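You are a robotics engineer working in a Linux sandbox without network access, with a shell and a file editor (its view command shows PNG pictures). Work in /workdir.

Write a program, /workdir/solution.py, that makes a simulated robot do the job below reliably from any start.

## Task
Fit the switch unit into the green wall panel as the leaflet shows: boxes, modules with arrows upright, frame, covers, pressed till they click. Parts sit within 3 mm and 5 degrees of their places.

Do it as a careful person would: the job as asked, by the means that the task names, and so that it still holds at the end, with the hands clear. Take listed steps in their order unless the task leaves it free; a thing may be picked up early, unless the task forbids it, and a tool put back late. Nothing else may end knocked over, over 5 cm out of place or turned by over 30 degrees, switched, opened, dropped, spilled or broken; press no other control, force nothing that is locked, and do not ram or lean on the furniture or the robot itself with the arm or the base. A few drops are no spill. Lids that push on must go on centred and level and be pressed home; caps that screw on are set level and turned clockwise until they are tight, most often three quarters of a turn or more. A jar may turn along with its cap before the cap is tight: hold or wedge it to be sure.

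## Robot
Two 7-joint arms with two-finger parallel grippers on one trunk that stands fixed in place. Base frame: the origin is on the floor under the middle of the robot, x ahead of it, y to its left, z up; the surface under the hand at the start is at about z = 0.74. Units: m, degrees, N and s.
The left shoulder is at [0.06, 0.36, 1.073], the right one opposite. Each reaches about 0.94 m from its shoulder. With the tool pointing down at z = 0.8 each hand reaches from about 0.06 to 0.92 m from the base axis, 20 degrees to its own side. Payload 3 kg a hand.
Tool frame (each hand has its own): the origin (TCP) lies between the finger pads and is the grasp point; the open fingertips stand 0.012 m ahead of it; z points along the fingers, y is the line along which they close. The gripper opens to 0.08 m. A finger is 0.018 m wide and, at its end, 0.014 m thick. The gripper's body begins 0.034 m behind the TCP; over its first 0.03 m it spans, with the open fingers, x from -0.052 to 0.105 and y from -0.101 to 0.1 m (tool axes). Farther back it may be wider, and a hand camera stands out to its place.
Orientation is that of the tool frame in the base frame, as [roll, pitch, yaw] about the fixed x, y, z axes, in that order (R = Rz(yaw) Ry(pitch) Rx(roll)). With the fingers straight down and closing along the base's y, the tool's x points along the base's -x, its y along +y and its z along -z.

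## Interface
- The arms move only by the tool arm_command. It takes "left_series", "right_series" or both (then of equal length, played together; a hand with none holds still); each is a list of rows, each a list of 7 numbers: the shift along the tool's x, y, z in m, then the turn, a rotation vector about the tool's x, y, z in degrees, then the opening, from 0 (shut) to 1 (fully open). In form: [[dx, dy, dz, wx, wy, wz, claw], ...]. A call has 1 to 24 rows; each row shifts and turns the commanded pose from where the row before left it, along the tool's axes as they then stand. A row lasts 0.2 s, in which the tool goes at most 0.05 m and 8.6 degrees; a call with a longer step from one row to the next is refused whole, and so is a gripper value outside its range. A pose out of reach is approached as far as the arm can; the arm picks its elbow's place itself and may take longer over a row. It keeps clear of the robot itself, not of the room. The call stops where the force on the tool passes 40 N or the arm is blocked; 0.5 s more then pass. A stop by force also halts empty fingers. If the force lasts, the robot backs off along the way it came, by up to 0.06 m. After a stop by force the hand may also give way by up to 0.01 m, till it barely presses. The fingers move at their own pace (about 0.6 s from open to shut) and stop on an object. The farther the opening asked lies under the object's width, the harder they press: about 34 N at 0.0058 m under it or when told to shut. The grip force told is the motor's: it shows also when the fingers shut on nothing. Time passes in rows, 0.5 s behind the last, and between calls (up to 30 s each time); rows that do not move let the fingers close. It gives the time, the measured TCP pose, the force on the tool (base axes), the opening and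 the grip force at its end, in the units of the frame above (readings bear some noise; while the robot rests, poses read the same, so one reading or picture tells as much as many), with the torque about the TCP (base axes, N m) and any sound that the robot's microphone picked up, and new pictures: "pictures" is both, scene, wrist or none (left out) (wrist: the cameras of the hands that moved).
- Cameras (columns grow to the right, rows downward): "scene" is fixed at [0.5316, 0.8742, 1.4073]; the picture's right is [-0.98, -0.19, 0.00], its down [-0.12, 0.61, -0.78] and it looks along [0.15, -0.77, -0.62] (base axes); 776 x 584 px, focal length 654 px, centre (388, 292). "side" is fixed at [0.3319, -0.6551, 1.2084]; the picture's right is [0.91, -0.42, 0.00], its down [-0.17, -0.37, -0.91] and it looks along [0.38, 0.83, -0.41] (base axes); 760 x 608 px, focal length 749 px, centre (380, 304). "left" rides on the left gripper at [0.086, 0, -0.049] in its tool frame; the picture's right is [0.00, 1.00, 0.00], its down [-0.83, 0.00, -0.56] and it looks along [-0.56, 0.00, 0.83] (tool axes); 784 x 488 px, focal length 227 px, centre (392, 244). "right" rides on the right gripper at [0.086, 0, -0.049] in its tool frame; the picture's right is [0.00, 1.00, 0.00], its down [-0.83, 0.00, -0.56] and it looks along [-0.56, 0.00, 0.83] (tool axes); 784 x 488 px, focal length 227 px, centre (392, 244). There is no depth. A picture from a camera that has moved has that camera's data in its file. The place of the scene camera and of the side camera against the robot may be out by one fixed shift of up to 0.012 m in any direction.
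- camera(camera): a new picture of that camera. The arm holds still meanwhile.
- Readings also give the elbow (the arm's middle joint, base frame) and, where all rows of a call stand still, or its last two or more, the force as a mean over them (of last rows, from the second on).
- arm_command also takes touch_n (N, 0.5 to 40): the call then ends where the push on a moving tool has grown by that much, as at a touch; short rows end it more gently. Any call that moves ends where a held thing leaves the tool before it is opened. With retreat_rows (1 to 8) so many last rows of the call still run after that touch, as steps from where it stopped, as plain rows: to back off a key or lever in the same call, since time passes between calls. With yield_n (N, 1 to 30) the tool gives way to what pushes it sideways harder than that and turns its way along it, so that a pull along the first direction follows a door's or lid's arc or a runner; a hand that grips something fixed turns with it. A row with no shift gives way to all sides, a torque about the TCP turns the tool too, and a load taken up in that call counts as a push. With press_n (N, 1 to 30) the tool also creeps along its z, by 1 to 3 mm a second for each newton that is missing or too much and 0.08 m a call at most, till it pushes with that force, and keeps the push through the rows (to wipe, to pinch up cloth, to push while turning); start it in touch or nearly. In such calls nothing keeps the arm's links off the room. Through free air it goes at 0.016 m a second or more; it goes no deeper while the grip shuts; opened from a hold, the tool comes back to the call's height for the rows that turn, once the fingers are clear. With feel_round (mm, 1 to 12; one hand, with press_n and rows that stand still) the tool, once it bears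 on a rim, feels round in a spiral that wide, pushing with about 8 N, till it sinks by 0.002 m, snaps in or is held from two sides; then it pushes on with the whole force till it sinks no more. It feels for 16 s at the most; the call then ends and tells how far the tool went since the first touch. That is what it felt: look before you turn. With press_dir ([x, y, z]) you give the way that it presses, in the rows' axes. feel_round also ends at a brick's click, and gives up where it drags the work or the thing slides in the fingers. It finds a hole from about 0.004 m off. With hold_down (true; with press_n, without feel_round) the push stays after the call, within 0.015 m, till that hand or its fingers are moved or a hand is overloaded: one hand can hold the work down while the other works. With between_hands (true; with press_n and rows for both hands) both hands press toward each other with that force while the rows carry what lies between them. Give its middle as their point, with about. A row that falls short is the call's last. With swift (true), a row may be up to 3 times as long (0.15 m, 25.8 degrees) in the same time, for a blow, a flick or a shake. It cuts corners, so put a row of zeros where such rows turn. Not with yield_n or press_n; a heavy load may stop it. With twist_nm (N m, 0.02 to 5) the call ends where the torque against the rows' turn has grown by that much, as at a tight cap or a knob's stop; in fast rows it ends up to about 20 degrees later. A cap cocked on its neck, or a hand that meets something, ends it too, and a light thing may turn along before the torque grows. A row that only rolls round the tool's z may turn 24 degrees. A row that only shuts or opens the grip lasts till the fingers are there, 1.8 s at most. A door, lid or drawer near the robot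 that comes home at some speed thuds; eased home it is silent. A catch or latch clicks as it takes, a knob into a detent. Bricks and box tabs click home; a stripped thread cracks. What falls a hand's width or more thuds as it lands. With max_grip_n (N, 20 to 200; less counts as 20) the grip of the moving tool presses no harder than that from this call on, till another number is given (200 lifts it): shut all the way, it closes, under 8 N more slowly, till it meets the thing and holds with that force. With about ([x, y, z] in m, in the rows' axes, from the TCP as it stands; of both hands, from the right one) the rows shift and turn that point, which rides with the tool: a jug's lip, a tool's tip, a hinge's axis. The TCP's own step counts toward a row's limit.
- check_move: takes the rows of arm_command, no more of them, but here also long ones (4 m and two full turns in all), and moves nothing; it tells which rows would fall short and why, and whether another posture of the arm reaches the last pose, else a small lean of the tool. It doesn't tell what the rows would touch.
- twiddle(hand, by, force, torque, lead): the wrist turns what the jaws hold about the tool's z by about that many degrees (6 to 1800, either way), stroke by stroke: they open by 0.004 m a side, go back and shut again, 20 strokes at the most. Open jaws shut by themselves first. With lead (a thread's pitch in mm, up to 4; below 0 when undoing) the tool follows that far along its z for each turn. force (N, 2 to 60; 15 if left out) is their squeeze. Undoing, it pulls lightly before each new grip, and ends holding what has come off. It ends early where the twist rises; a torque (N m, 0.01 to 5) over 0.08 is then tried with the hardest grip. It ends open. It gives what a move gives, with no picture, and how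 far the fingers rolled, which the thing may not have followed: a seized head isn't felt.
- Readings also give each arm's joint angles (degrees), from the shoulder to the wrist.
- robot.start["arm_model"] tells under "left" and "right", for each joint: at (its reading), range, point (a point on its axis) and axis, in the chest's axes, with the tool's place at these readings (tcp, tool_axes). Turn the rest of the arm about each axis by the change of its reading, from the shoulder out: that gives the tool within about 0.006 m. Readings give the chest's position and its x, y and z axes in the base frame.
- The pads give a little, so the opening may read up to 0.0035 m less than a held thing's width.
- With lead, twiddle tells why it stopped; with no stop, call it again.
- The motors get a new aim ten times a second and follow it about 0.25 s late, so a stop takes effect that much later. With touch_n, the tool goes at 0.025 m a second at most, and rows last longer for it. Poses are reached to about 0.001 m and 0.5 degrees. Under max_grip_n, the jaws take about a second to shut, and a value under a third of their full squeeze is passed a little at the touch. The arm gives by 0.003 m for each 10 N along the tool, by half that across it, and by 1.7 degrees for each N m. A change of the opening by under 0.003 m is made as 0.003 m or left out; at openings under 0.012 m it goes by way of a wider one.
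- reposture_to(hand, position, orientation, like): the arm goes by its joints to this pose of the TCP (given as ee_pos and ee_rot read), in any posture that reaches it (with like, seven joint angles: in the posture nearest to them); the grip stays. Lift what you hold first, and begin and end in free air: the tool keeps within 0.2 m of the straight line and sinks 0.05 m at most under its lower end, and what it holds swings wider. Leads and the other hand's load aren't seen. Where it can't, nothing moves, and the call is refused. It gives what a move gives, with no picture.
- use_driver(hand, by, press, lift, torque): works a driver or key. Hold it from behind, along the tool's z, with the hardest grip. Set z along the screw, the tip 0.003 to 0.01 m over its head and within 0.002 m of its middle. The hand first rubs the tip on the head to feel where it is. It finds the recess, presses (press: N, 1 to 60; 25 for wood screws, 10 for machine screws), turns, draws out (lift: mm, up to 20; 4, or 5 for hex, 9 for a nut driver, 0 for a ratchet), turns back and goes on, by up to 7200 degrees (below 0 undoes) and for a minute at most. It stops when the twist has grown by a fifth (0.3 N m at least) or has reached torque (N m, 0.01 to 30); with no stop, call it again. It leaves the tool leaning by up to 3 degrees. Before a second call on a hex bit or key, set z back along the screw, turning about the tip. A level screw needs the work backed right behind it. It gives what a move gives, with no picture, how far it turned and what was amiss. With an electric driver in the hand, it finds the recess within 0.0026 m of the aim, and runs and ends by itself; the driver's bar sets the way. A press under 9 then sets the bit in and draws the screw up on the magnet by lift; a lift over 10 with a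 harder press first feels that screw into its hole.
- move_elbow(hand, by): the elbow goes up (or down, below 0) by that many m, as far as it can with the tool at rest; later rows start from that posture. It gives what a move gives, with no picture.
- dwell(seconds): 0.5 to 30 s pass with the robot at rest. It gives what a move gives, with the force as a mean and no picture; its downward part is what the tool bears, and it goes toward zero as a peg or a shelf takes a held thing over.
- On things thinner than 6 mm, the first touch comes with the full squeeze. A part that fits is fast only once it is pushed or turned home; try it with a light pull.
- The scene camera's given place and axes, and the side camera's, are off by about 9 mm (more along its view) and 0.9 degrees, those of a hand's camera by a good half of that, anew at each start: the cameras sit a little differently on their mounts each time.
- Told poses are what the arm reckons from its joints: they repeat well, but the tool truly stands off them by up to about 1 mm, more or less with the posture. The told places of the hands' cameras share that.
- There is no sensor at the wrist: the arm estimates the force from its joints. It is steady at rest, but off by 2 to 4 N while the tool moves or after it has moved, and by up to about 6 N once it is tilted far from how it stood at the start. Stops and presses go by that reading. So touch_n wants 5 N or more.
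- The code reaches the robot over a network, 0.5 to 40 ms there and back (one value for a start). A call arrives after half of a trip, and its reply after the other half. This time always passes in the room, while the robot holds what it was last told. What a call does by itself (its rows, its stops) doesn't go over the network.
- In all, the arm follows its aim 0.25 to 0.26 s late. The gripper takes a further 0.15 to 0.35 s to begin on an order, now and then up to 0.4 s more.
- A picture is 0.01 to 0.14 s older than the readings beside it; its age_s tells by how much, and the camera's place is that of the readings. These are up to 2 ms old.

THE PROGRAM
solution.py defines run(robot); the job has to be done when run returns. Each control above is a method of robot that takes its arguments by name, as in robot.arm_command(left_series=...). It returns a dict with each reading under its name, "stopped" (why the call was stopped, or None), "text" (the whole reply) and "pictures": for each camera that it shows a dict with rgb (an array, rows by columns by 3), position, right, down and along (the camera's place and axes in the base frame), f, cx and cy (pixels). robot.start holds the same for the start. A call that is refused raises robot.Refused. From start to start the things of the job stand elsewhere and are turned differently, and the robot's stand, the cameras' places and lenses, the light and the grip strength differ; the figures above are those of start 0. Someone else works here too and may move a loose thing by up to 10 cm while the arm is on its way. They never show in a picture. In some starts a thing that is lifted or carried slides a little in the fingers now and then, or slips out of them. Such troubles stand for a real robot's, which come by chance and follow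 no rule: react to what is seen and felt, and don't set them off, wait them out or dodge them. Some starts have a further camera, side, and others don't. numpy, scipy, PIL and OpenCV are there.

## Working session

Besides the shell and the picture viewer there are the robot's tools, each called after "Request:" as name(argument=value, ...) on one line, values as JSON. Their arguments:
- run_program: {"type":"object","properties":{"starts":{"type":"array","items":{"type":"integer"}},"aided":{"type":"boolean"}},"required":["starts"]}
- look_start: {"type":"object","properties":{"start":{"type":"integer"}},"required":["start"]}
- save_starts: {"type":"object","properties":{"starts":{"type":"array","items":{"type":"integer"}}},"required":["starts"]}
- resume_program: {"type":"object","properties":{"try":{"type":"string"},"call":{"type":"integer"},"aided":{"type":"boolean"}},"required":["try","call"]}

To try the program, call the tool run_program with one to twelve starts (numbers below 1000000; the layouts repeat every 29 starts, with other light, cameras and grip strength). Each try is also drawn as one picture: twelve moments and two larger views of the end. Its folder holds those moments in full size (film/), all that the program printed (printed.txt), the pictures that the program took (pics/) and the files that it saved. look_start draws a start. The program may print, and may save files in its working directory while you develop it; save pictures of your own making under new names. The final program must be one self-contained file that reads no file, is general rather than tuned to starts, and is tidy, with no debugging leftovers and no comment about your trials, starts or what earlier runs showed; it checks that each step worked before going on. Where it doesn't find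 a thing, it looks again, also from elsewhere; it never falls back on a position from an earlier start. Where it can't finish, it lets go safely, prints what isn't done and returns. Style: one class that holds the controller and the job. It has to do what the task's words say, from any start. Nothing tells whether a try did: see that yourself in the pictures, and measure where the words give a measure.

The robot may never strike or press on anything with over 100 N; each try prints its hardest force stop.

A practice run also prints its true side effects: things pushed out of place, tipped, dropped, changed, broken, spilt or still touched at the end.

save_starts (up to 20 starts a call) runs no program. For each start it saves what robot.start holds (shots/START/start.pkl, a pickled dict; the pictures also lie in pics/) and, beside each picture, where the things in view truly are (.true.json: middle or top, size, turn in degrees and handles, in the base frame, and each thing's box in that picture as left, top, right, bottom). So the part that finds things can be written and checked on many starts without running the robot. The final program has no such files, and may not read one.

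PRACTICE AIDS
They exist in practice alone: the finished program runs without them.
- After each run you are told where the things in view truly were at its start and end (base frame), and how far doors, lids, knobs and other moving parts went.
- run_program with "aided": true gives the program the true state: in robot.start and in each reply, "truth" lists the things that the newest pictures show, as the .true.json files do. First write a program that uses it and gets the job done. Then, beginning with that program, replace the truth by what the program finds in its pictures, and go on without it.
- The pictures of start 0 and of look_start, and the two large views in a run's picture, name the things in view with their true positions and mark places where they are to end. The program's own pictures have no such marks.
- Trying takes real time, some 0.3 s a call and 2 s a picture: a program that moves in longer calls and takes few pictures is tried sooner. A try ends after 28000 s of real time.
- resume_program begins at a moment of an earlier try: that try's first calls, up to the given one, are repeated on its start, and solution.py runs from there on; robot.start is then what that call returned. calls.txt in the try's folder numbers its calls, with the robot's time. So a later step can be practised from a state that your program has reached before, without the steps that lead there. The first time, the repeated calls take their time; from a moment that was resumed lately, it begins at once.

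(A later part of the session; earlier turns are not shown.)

View /workdir/view/a.png

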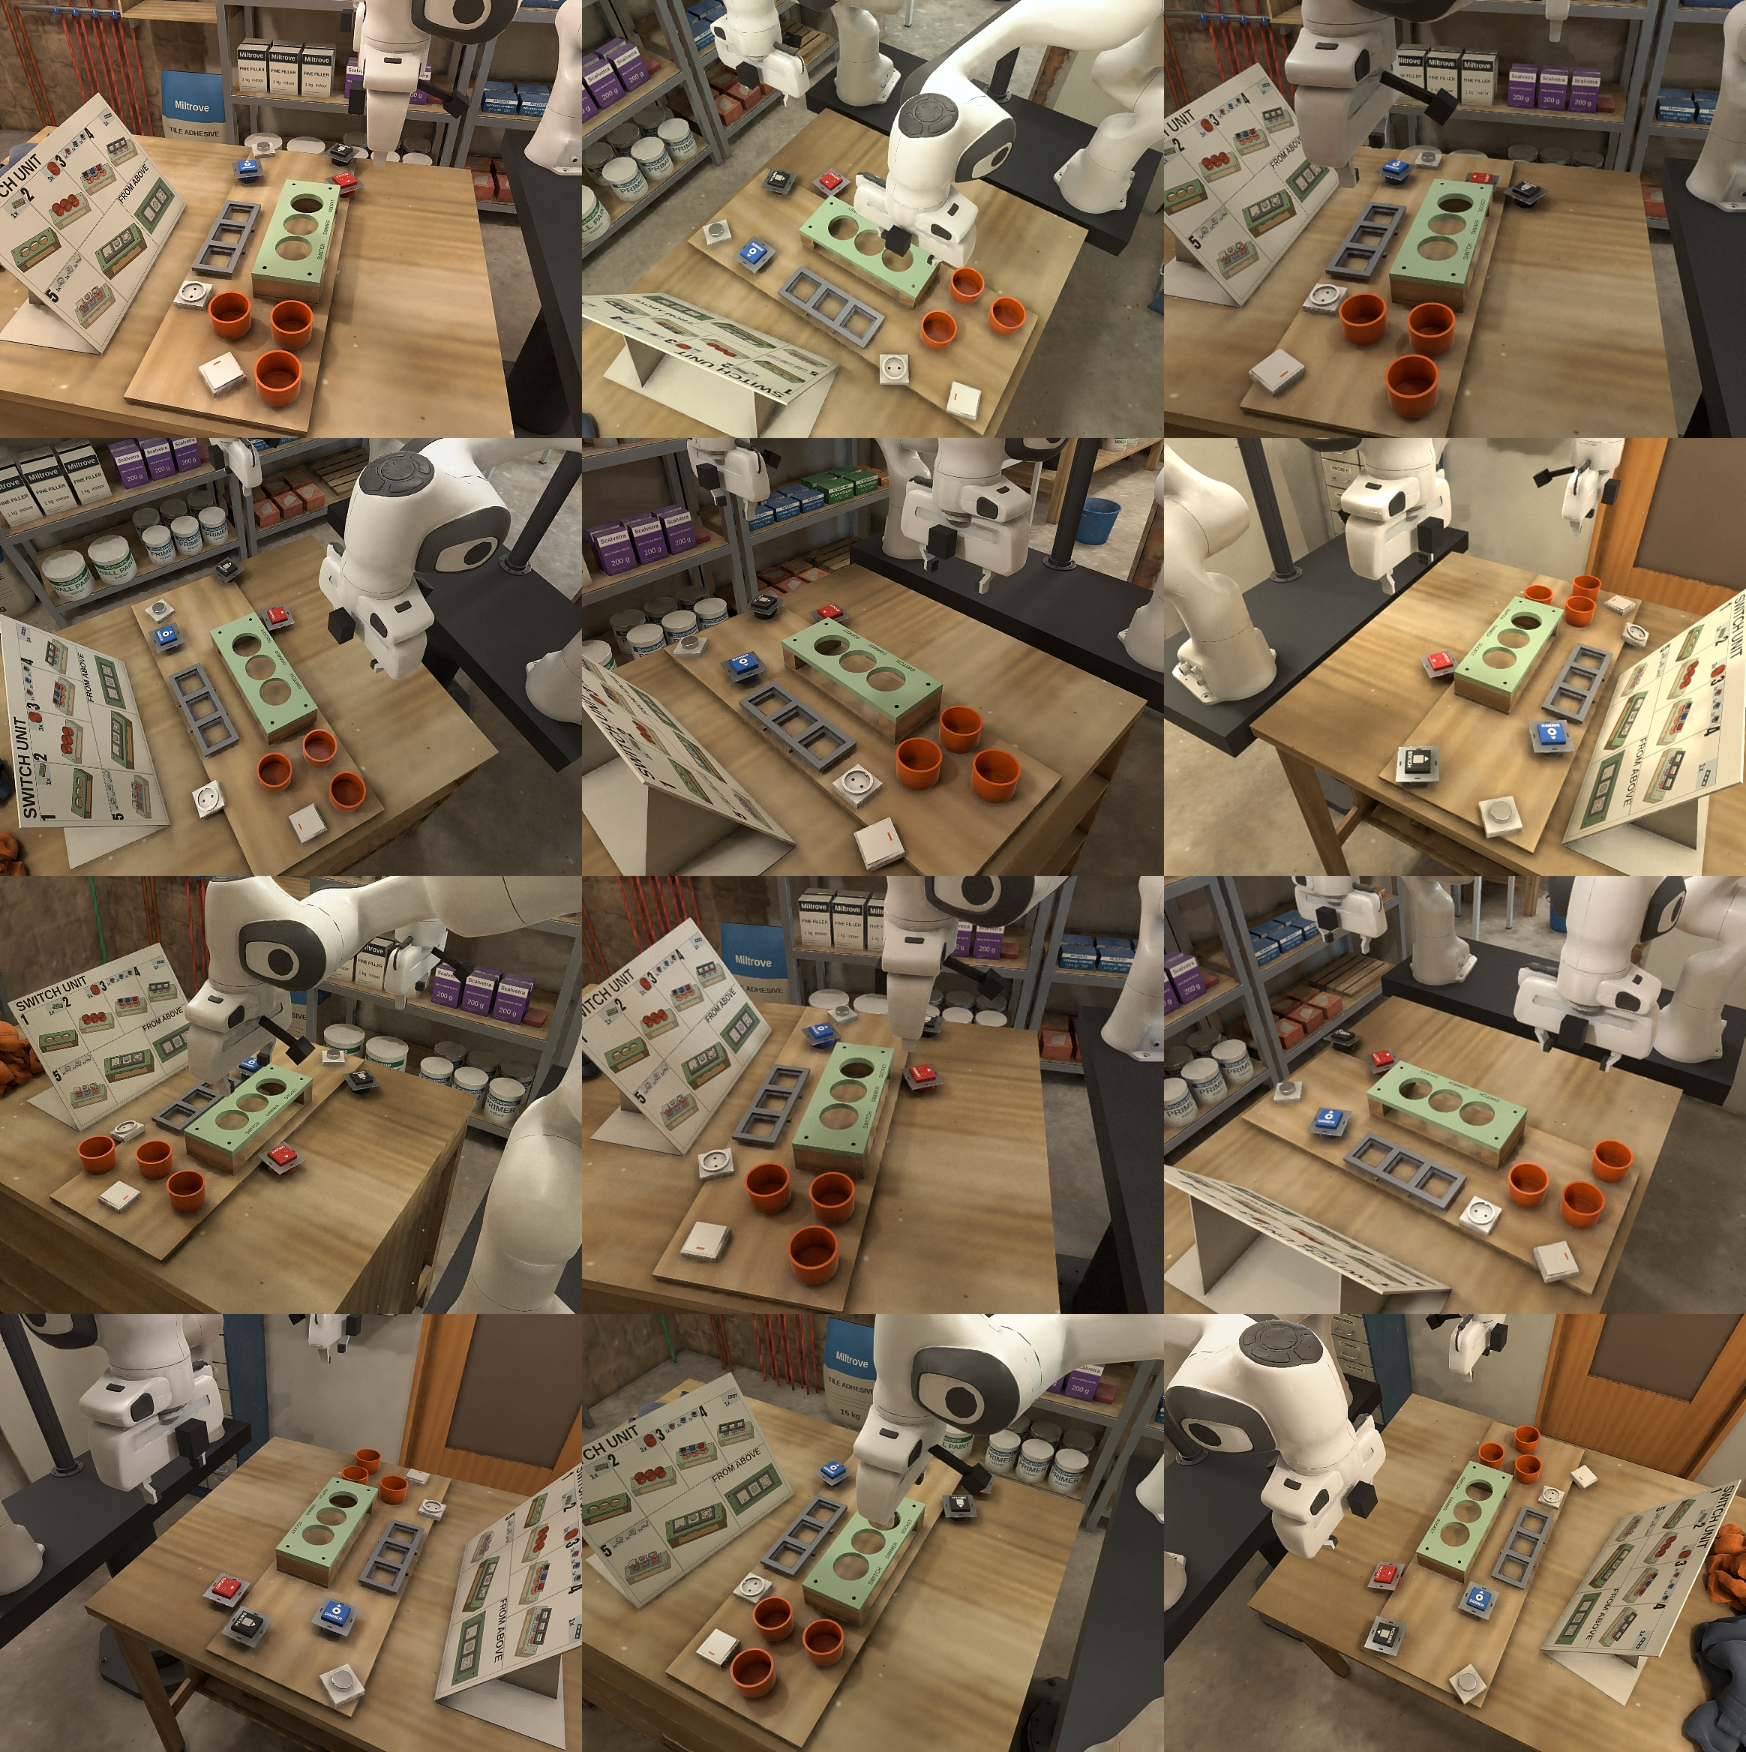

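View /workdir/view/b.png

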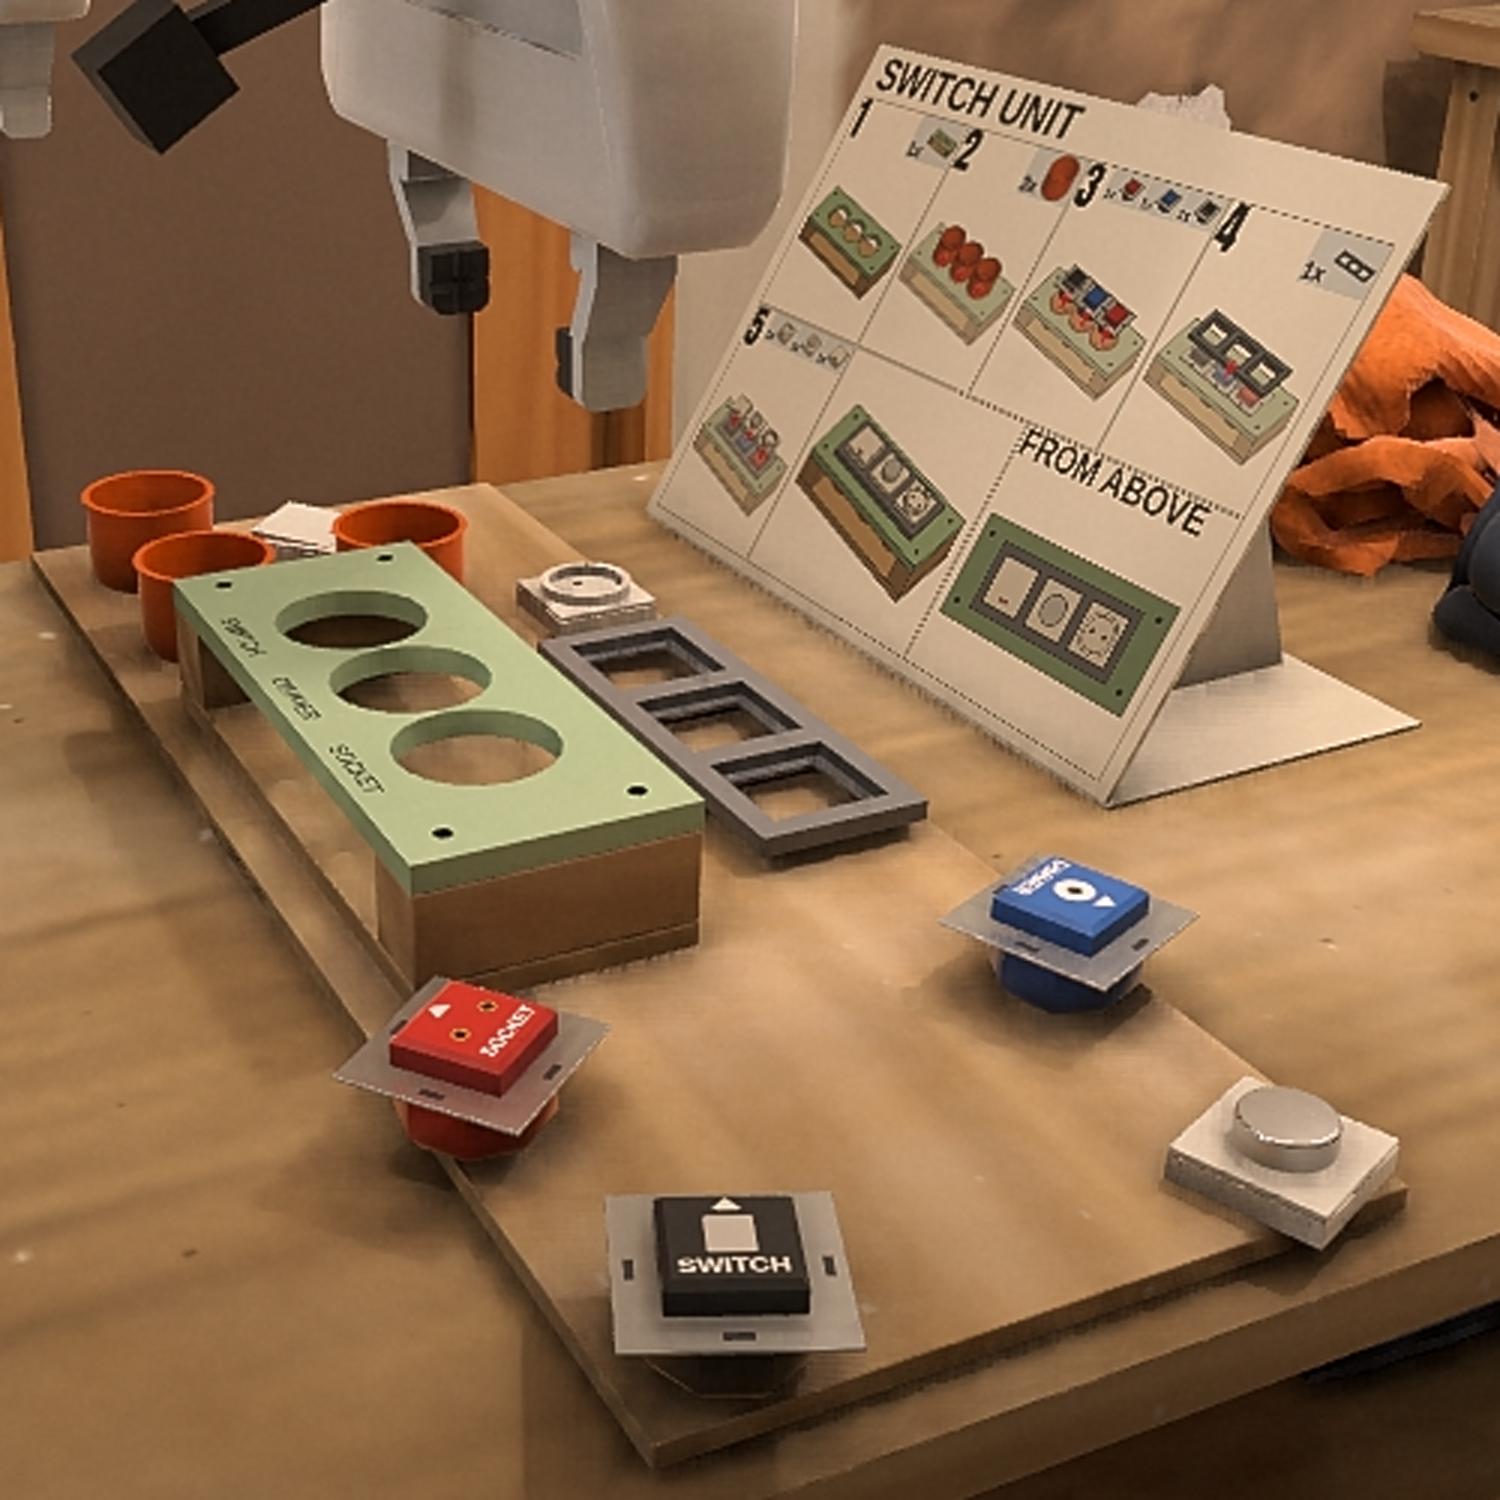

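```bash
cd /workdir; cat > solution.py <<'E'
import numpy as np, os, sys, pickle, time
from scipy.spatial.transform import Rotation as Rot
DOWN=np.diag([-1.,1,-1])
def Rz(a): return Rot.from_euler('z',a,degrees=True).as_matrix()
def Ry(a): return Rot.from_euler('y',a,degrees=True).as_matrix()
def Rx(a): return Rot.from_euler('x',a,degrees=True).as_matrix()
class C:
    def __init__(s,r): s.r=r; s.last=r.start; s.claw={'left':1,'right':1}; s.log=[]
    def pose(s,h): return np.array(s.last[h+'_ee_pos']),Rot.from_euler('xyz',s.last[h+'_ee_rot'],degrees=True).as_matrix()
    def go(s,h,p,R,**k):
        p0,R0=s.pose(h); p=np.array(p,float)
        w=Rot.from_matrix(R0.T@R).as_rotvec()
        n=int(max(1,np.ceil(np.linalg.norm(p-p0)/.035),np.ceil(np.degrees(np.linalg.norm(w))/8)))
        rows=[];Rc=R0
        for i in range(n):
            rows.append([*(Rc.T@(p-p0)/n),*np.degrees(w/n),s.claw[h]]); Rc=Rc@Rot.from_rotvec(w/n).as_matrix()
        for i in range(0,n,24):
            s.last=s.r.arm_command(**{h+'_series':rows[i:i+24]},**k)
        q,Q=s.pose(h)
        print(h,'to',p.round(4),'err',((q-p)*1e3).round(1),np.degrees(Rot.from_matrix(Q.T@R).as_rotvec()).round(2),s.last['stopped'],s.last[h+'_joint angles'])
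    def shot(s,h):
        r=s.r.camera(camera=h); s.log.append(r); return r
def run(robot):
    print(os.getcwd(),os.listdir('.'),sys.version,os.cpu_count(), os.path.exists('/workdir/dev'))
    c=C(robot)
    print(robot.start['truth'])
    c.go('right',[.5,-.35,1.05],DOWN)
    print(c.last['text'])
    c.go('left',[.6,.15,.95],DOWN); r=c.shot('left'); print({k:v for k,v in r.items() if k not in('pictures',)})
    c.go('left',[.65,.15,.87],DOWN); c.shot('left')
    c.go('left',[.67,.15,.87],DOWN@Ry(0)); c.shot('left')
    c.go('left',[.80,.15,.84],Ry(-15)@DOWN); c.shot('left')
    c.go('left',[.80,.15,.80],Ry(-15)@DOWN); c.shot('left')
    c.go('left',[.80,.15,.90],Ry(-15)@DOWN)
    c.go('left',[.90,.05,.90],Ry(-35)@DOWN); c.shot('left')
    c.go('left',[.90,.2,.90],Ry(-35)@DOWN); c.shot('left')
    c.go('left',[.815,.32,.90],Ry(-10)@DOWN)
    c.go('left',[.815,.32,.80],Ry(-10)@DOWN); c.shot('left')
    c.go('left',[.815,.32,.86],Ry(-10)@DOWN)
    c.go('left',[.714,.467,.86],DOWN)
    c.go('left',[.714,.467,.815],DOWN); c.shot('left')
    c.go('left',[.625,.47,.83],DOWN); c.shot('left')
    c.go('left',[.5,.4,1.0],DOWN)
    c.go('right',[.609,-.202,.82],DOWN); c.shot('right')
    c.go('right',[.586,-.067,.84],DOWN); c.shot('right')
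    c.go('right',[.81,-.08,.82],Ry(-15)@DOWN); c.shot('right')
    c.go('right',[.81,-.207,.82],Ry(-15)@DOWN)
    c.go('right',[.81,-.207,.80],Ry(-15)@DOWN); c.shot('right')
    c.go('right',[.7,-.207,1.0],DOWN)
    pickle.dump(c.log,open('log.pkl','wb'))
E
```

```text
(no output)
```

Request:
run_program(starts=[0], aided=true)

```text
start 0: the program ran to its end; ended at 34 s after 36 calls; force stops 0; side effects: none; picture: runs/003_start0/film.png
truly, at the start (base frame, m): grey triple frame middle [0.8, 0.15, 0.764], turned -90.0 degrees; orange cavity box middle [0.625, 0.367, 0.775], turned -90.0 degrees; orange cavity box middle [0.625, 0.47, 0.775], turned -90.0 degrees; orange cavity box middle [0.73, 0.367, 0.775], turned -90.0 degrees; black switch module middle [0.609, -0.202, 0.772], turned -23.0 degrees; rocker cover middle [0.714, 0.467, 0.761], turned 44.0 degrees; blue dimmer module middle [0.822, -0.08, 0.772], turned -157.0 degrees; knob cover middle [0.815, -0.207, 0.764], turned 23.0 degrees; red socket module middle [0.586, -0.067, 0.772], turned 38.0 degrees; socket cover middle [0.815, 0.32, 0.761], turned -90.0 degrees; green wall panel middle [0.65, 0.15, 0.784], turned -90.0 degrees; switch kit board middle [0.71, 0.15, 0.75], turned -90.0 degrees
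truly, at the end (base frame, m): grey triple frame middle [0.8, 0.15, 0.764], turned -90.0 degrees; orange cavity box middle [0.625, 0.367, 0.775], turned -90.0 degrees; orange cavity box middle [0.625, 0.47, 0.775], turned -90.0 degrees; orange cavity box middle [0.73, 0.367, 0.775], turned -90.0 degrees; black switch module middle [0.609, -0.202, 0.772], turned -23.0 degrees; rocker cover middle [0.714, 0.467, 0.761], turned 44.0 degrees; blue dimmer module middle [0.822, -0.08, 0.772], turned -157.0 degrees; knob cover middle [0.815, -0.207, 0.764], turned 23.0 degrees; red socket module middle [0.586, -0.067, 0.772], turned 38.0 degrees; socket cover middle [0.815, 0.32, 0.761], turned -90.0 degrees; green wall panel middle [0.65, 0.15, 0.784], turned -90.0 degrees; switch kit board middle [0.71, 0.15, 0.75], turned -90.0 degrees
0.02], 'yaw': -90.0, 'tilt': 0, 'foot_top_z': [0.74, 0.76]}, {'name': 'switch unit leaflet', 'centre': [1.026, 0.254, 0.873], 'size': [0.42, 0.193, 0.265], 'yaw': -88.0, 'tilt': 0, 'foot_top_z': [0.74, 1.005]}]}
left to [0.65 0.15 0.87] err [-0.7 -0.4 -0.5] [-0.  -0.1  0. ] None [12.4, 28.8, 7.6, 110.2, -5.5, 41.5, 23.2]
left to [0.67 0.15 0.87] err [-0.2  0.6  0.5] [-0.  -0.1  0. ] None [12.1, 31.4, 7.3, 105.6, -5.5, 43.4, 22.4]
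left to [0.8  0.15 0.84] err [ 0.1 -0.4  0. ] [ 0.07  0.1  -0.1 ] None [14.5, 49.4, 2.2, 82.9, -10.6, 33.7, 23.7]
left to [0.8  0.15 0.8 ] err [ 0.5 -0.1  0.6] [ 0.07  0.3  -0.1 ] None [14.8, 53.8, 1.7, 81.3, -10.8, 30.6, 24.2]
left to [0.8  0.15 0.9 ] err [ 0.2  0.9 -1.2] [ 0.  -0.2  0. ] None [14.0, 43.6, 2.8, 83.7, -9.5, 38.8, 22.5]
left to [0.9  0.05 0.9 ] err [ 0.7 -0.5  1.5] [-0.21  0.2   0.41] None [23.6, 70.4, -4.9, 42.6, -14.6, 35.1, 33.2]
left to [0.9 0.2 0.9] err [ 0.2 -0.7  0.4] [ 0.11 -0.2   0.16] None [12.3, 55.9, -2.2, 69.9, -14.1, 20.6, 23.6]
left to [0.815 0.32  0.9  ] err [0.2 1.1 0.1] [-0.03 -0.1  -0.2 ] None [-2.1, 43.0, 6.5, 83.3, -6.8, 44.2, 6.6]
left to [0.815 0.32  0.8  ] err [ 0.5 -0.5 -0.4] [ 0.06  0.2  -0.2 ] None [-1.1, 53.0, 5.2, 81.6, -7.7, 35.6, 7.4]
left to [0.815 0.32  0.86 ] err [-0.1  1.4 -0.8] [ 0.05 -0.1   0.3 ] None [-1.5, 46.6, 5.6, 83.4, -6.9, 40.4, 7.2]
left to [0.714 0.467 0.86 ] err [ 0.6 -0.7  1.3] [-0.2  0.3 -0.3] None [-15.7, 34.9, 7.1, 101.1, -5.6, 44.1, -6.2]
left to [0.714 0.467 0.815] err [ 0.4  0.6 -0.1] [ 0.3 -0.4 -0.1] None [-14.8, 40.1, 6.0, 99.9, -6.6, 40.7, -5.3]
left to [0.625 0.47  0.83 ] err [-0.9 -0.6 -1.2] [-0.1  0.3  0.3] None [-17.8, 26.5, 6.5, 122.1, -5.4, 31.4, -7.0]
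left to [0.5 0.4 1. ] err [0.5 0.3 0.5] [-0.1  0.2 -0.1] None [-15.4, -12.9, 10.1, 144.1, 3.1, 48.5, -7.7]
right to [ 0.609 -0.202  0.82 ] err [ 0.7 -0.2  0.5] [-0.1 -0.1  0.1] None [16.1, 27.3, -0.1, 122.1, -0.1, 30.7, 16.0]
right to [ 0.586 -0.067  0.84 ] err [-0.1  0.  -0.7] [-0.2  0.   0. ] None [27.3, 28.7, 1.8, 115.7, -1.8, 35.8, 30.4]
right to [ 0.81 -0.08  0.82] err [-0.1 -0.8  1.9] [ 0.1  -0.1  -0.39] None [22.9, 57.8, -2.7, 70.0, -5.0, 38.3, 25.7]
right to [ 0.81  -0.207  0.82 ] err [ 0.5  1.8 -0.6] [0.38 0.3  0.29] None [12.8, 50.9, -1.1, 84.0, -3.9, 30.2, 15.0]
right to [ 0.81  -0.207  0.8  ] err [ 0.  -1.  -0.2] [ 0.02 -0.2  -0.29] None [12.8, 53.1, -1.4, 82.9, -3.9, 29.7, 15.5]
right to [ 0.7   -0.207  1.   ] err [-0.8  0.1 -0.1] [0.  0.3 0.4] None [12.3, 22.5, 1.4, 98.5, -0.7, 58.8, 13.5]
```

```bash
cd /workdir; ls -R runs/003_start0 | head -80; cut -c1-1500 runs/003_start0/printed.txt | head -40; cat runs/003_start0/calls.txt | cut -c1-200 | head
```

```text
runs/003_start0:
calls.txt
film
film.png
log.pkl
pics
printed.txt
solution.py

runs/003_start0/film:
00_0s.png
01_5s.png
02_5s.png
03_11s.png
04_11s.png
05_17s.png
06_17s.png
07_24s.png
08_24s.png
09_30s.png
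10_30s.png
11_34s.png

runs/003_start0/pics:
000_left.json
000_left.png
000_right.json
000_right.png
000_scene.json
000_scene.png
000_side.json
000_side.png
003_left.json
003_left.png
005_left.json
005_left.png
008_left.json
008_left.png
010_left.json
010_left.png
012_left.json
012_left.png
016_left.json
016_left.png
018_left.json
018_left.png
022_left.json
022_left.png
026_left.json
026_left.png
028_left.json
028_left.png
032_right.json
032_right.png
034_right.json
034_right.png
037_right.json
037_right.png
040_right.json
040_right.png
/workdir/runs/003_start0 ['.link', 'solution.py', 'printed.txt', 'pics'] 3.13.15 (main, Aug  5 2026, 12:25:43) [GCC 15.3.0] 2 True
[{'name': 'grey triple frame', 'centre': [0.8, 0.15, 0.764], 'size': [0.222, 0.08, 0.009], 'yaw': -90.0, 'tilt': 0, 'foot_top_z': [0.76, 0.769]}, {'name': 'orange cavity box', 'centre': [0.625, 0.367, 0.775], 'size': [0.071, 0.071, 0.047], 'yaw': -90.0, 'tilt': 0, 'foot_top_z': [0.752, 0.799]}, {'name': 'orange cavity box', 'centre': [0.625, 0.47, 0.775], 'size': [0.071, 0.071, 0.047], 'yaw': -90.0, 'tilt': 0, 'foot_top_z': [0.752, 0.799]}, {'name': 'orange cavity box', 'centre': [0.73, 0.367, 0.775], 'size': [0.071, 0.071, 0.047], 'yaw': -90.0, 'tilt': 0, 'foot_top_z': [0.752, 0.799]}, {'name': 'black switch module', 'centre': [0.609, -0.202, 0.772], 'size': [0.07, 0.07, 0.04], 'yaw': -23.0, 'tilt': 0, 'foot_top_z': [0.752, 0.792]}, {'name': 'rocker cover', 'centre': [0.714, 0.467, 0.761], 'size': [0.055, 0.055, 0.018], 'yaw': 44.0, 'tilt': 0, 'foot_top_z': [0.752, 0.769]}, {'name': 'blue dimmer module', 'centre': [0.822, -0.08, 0.772], 'size': [0.07, 0.07, 0.04], 'yaw': -157.0, 'tilt': 0, 'foot_top_z': [0.752, 0.792]}, {'name': 'knob cover', 'centre': [0.815, -0.207, 0.764], 'size': [0.055, 0.055, 0.024], 'yaw':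 23.0, 'tilt': 0, 'foot_top_z': [0.752, 0.776]}, {'name': 'red socket module', 'centre': [0.586, -0.067, 0.772], 'size': [0.07, 0.07, 0.04], 'yaw': 38.0, 'tilt': 0, 'foot_top_z': [0.752, 0.792]}, {'name': 'socket cover', 'centre': [0.815, 0.32, 0.761], 'size': [0.055, 0.055, 0.019], 'yaw': -90.0, 'tilt': 0, 'foot_top_z': [0.752, 0.771]}, {'name': 'green wall panel', 
right to [ 0.5  -0.35  1.05] err [-0.1 -0.7  0.1] [-0.   0.   0.1] None [8.3, -17.3, -6.8, 140.5, -2.4, 56.6, 3.0]
time: 2.0
left_ee_pos: [0.517, 0.2323, 1.0609]
left_ee_rot: [-180.0, 0.0, -180.0]
left_force: [-0.9, 0.6, 0.6]
left_moment: [-0.05, -0.1, -0.03]
left_opening: 0.08
left_grip_force: 0.0
left_joint angles: [9.0, -11.9, 6.3, 133.4, 1.5, 58.4, 14.4]
left_elbow: [0.0741, 0.3489, 1.3989]
right_ee_pos: [0.4999, -0.3507, 1.0501]
right_ee_rot: [-180.0, 0.0, -179.9]
right_force: [0.4, 0.9, -1.2]
right_moment: [0.05, 0.15, 0.1]
right_opening: 0.08
right_grip_force: 0.1
right_joint angles: [8.3, -17.3, -6.8, 140.5, -2.4, 56.6, 3.0]
right_elbow: [0.046, -0.372, 1.3989]
right joints allow a turn about the tool's z of: [120.0, -250.0]
chest position: [0.0002, 0.0002, 1.073]
chest axes: [[1.0, -0.0001, -0.0002], [0.0001, 1.0, -0.0001], [0.0002, 0.0001, 1.0]]
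left to [0.6  0.15 0.95] err [ 0.3 -0.1  0.6] [ 0.1 -0.1 -0. ] None [12.2, 14.0, 9.3, 119.3, -3.2, 47.0, 23.4]
{'stopped': None, 'text': 'taken', 'taken': '', 'truth': [{'name': 'grey triple frame', 'centre': [0.8, 0.15, 0.764], 'size': [0.222, 0.08, 0.009], 'yaw': -90.0, 'tilt': 0, 'foot_top_z': [0.76, 0.769]}, {'name': 'orange cavity box', 'centre': [0.625, 0.367, 0.775], 'size': [0.071, 0.071, 0.047], 'yaw': -90.0, 'tilt': 0, 'foot_top_z': [0.752, 0.799]}, {'name': 'orange cavity box', 'centre': [0.625, 0.47, 0.775], 'size': [0.071, 0.071, 0.047], 'yaw': -90.0, 'tilt': 0, 'foot_top_z': [0.752, 0.799]}, {'name': 'orange cavity box', 'centre': [0.73, 0.367, 0.775], 'size': [0.071, 0.071, 0.047], 'yaw': -90.0, 'tilt': 0, 'foot_top_z': [0.752, 0.799]}, {'name': 'black switch module', 'centre': [0.609, -0.202, 0.772], 'size': [0.07, 0.07, 0.04], 'yaw': -23.0, 'tilt': 0, 'foot_top_z': [0.752, 0.792]}, {'name': 'rocker cover', 'centre': [0.714, 0.467, 0.761], 'size': [0.055, 0.055, 0.018], 'yaw': 44.0, 'tilt': 0, 'foot_top_z': [0.752, 0.769]}, {'name': 'blue dimmer module', 'centre': [0.822, -0.08, 0.772], 'size': [0.07, 0.07, 0.04], 'yaw': -157.0, 'tilt': 0, 'foot_top_z': [0.752, 0.792]}, {'name': 'knob cover', 'centre': [0.815, -0.207, 0.764], 'size': [0.055, 0.055, 0.024], 'yaw': 23.0, 'tilt': 0, 'foot_top_z': [0.752, 0.776]}, {'name': 'red socket module', 'centre': [0.586, -0.067, 0.772], 'size': [0.07, 0.07, 0.04], 'yaw': 38.0, 'tilt': 0, 'foot_top_z': [0.752, 0.792]}, {'name': 'socket cover', 'centre': [0.815, 0.32, 0.761], 'size': [0.055, 0.055, 0.019], 'yaw': -90.0, 'tilt': 0, 'fo
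left to [0.65 0.15 0.87] err [-0.7 -0.4 -0.5] [-0.  -0.1  0. ] None [12.4, 28.8, 7.6, 110.2, -5.5, 41.5, 23.2]
left to [0.67 0.15 0.87] err [-0.2  0.6  0.5] [-0.  -0.1  0. ] None [12.1, 31.4, 7.3, 105.6, -5.5, 43.4, 22.4]
left to [0.8  0.15 0.84] err [ 0.1 -0.4  0. ] [ 0.07  0.1  -0.1 ] None [14.5, 49.4, 2.2, 82.9, -10.6, 33.7, 23.7]
left to [0.8  0.15 0.8 ] err [ 0.5 -0.1  0.6] [ 0.07  0.3  -0.1 ] None [14.8, 53.8, 1.7, 81.3, -10.8, 30.6, 24.2]
left to [0.8  0.15 0.9 ] err [ 0.2  0.9 -1.2] [ 0.  -0.2  0. ] None [14.0, 43.6, 2.8, 83.7, -9.5, 38.8, 22.5]
left to [0.9  0.05 0.9 ] err [ 0.7 -0.5  1.5] [-0.21  0.2   0.41] None [23.6, 70.4, -4.9, 42.6, -14.6, 35.1, 33.2]
left to [0.9 0.2 0.9] err [ 0.2 -0.7  0.4] [ 0.11 -0.2   0.16] None [12.3, 55.9, -2.2, 69.9, -14.1, 20.6, 23.6]
left to [0.815 0.32  0.9  ] err [0.2 1.1 0.1] [-0.03 -0.1  -0.2 ] None [-2.1, 43.0, 6.5, 83.3, -6.8, 44.2, 6.6]
left to [0.815 0.32  0.8  ] err [ 0.5 -0.5 -0.4] [ 0.06  0.2  -0.2 ] None [-1.1, 53.0, 5.2, 81.6, -7.7, 35.6, 7.4]
left to [0.815 0.32  0.86 ] err [-0.1  1.4 -0.8] [ 0.05 -0.1   0.3 ] None [-1.5, 46.6, 5.6, 83.4, -6.9, 40.4, 7.2]
left to [0.714 0.467 0.86 ] err [ 0.6 -0.7  1.3] [-0.2  0.3 -0.3] None [-15.7, 34.9, 7.1, 101.1, -5.6, 44.1, -6.2]
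left to [0.714 0.467 0.815] err [ 0.4  0.6 -0.1] [ 0.3 -0.4 -0.1] None [-14.8, 40.1, 6.0, 99.9, -6.6, 40.7, -5.3]
left to [0.625 0.47  0.83 ] err [-0.9 -0.6 -1.2] [-0.1  0.3  0.3] None [-17.8, 26.5, 6.5, 122.1, -5.4, 31.4, -7.0]
left to [0.5 0.4 1. ] err [0.5 0.3 0.5] [-0.1  0.2 -0.1] None [-15.4, -12.9, 10.1, 144.1, 3.1, 48.5, -7.7]
right to [ 0.609 -0.202  0.82 ] err [ 0.7 -0.2  0.5] [-0.1 -0.1  0.1] None [16.1, 27.3, -0.1, 122.1, -0.1, 30.7, 16.0]
1 2.0 s arm_command
2 3.5 s arm_command
3 3.5 s camera
4 4.7 s arm_command
5 4.7 s camera
6 5.4 s arm_command
7 5.4 s camera
8 7.0 s arm_command
9 7.0 s camera
10 7.9 s arm_command
```

```bash
cd /workdir; cat > dev/mos.py <<'E'
import sys,cv2,numpy as np
def mosaic(ims,cols,out):
    h=max(i.shape[0] for i in ims); w=max(i.shape[1] for i in ims)
    ims=[np.pad(i,((0,h-i.shape[0]),(0,w-i.shape[1]),(0,0))) for i in ims]
    while len(ims)%cols: ims.append(np.zeros_like(ims[0]))
    cv2.imwrite(out,np.vstack([np.hstack(ims[i:i+cols]) for i in range(0,len(ims),cols)]))
if __name__=='__main__':
    ims=[]
    for f in sys.argv[3:]:
        im=cv2.imread(f); cv2.putText(im,f.split('/')[-1],(5,20),0,.6,(0,255,255),2); ims.append(im)
    mosaic(ims,int(sys.argv[2]),sys.argv[1])
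E
P=runs/003_start0/pics; python3 dev/mos.py view/a.png 2 $P/003_left.png $P/005_left.png $P/010_left.png $P/012_left.png $P/016_left.png $P/018_left.png;  python3 dev/mos.py view/b.png 2 $P/022_left.png $P/026_left.png $P/028_left.png $P/032_right.png $P/034_right.png $P/037_right.png $P/040_right.png
```

```text
(no output)
```

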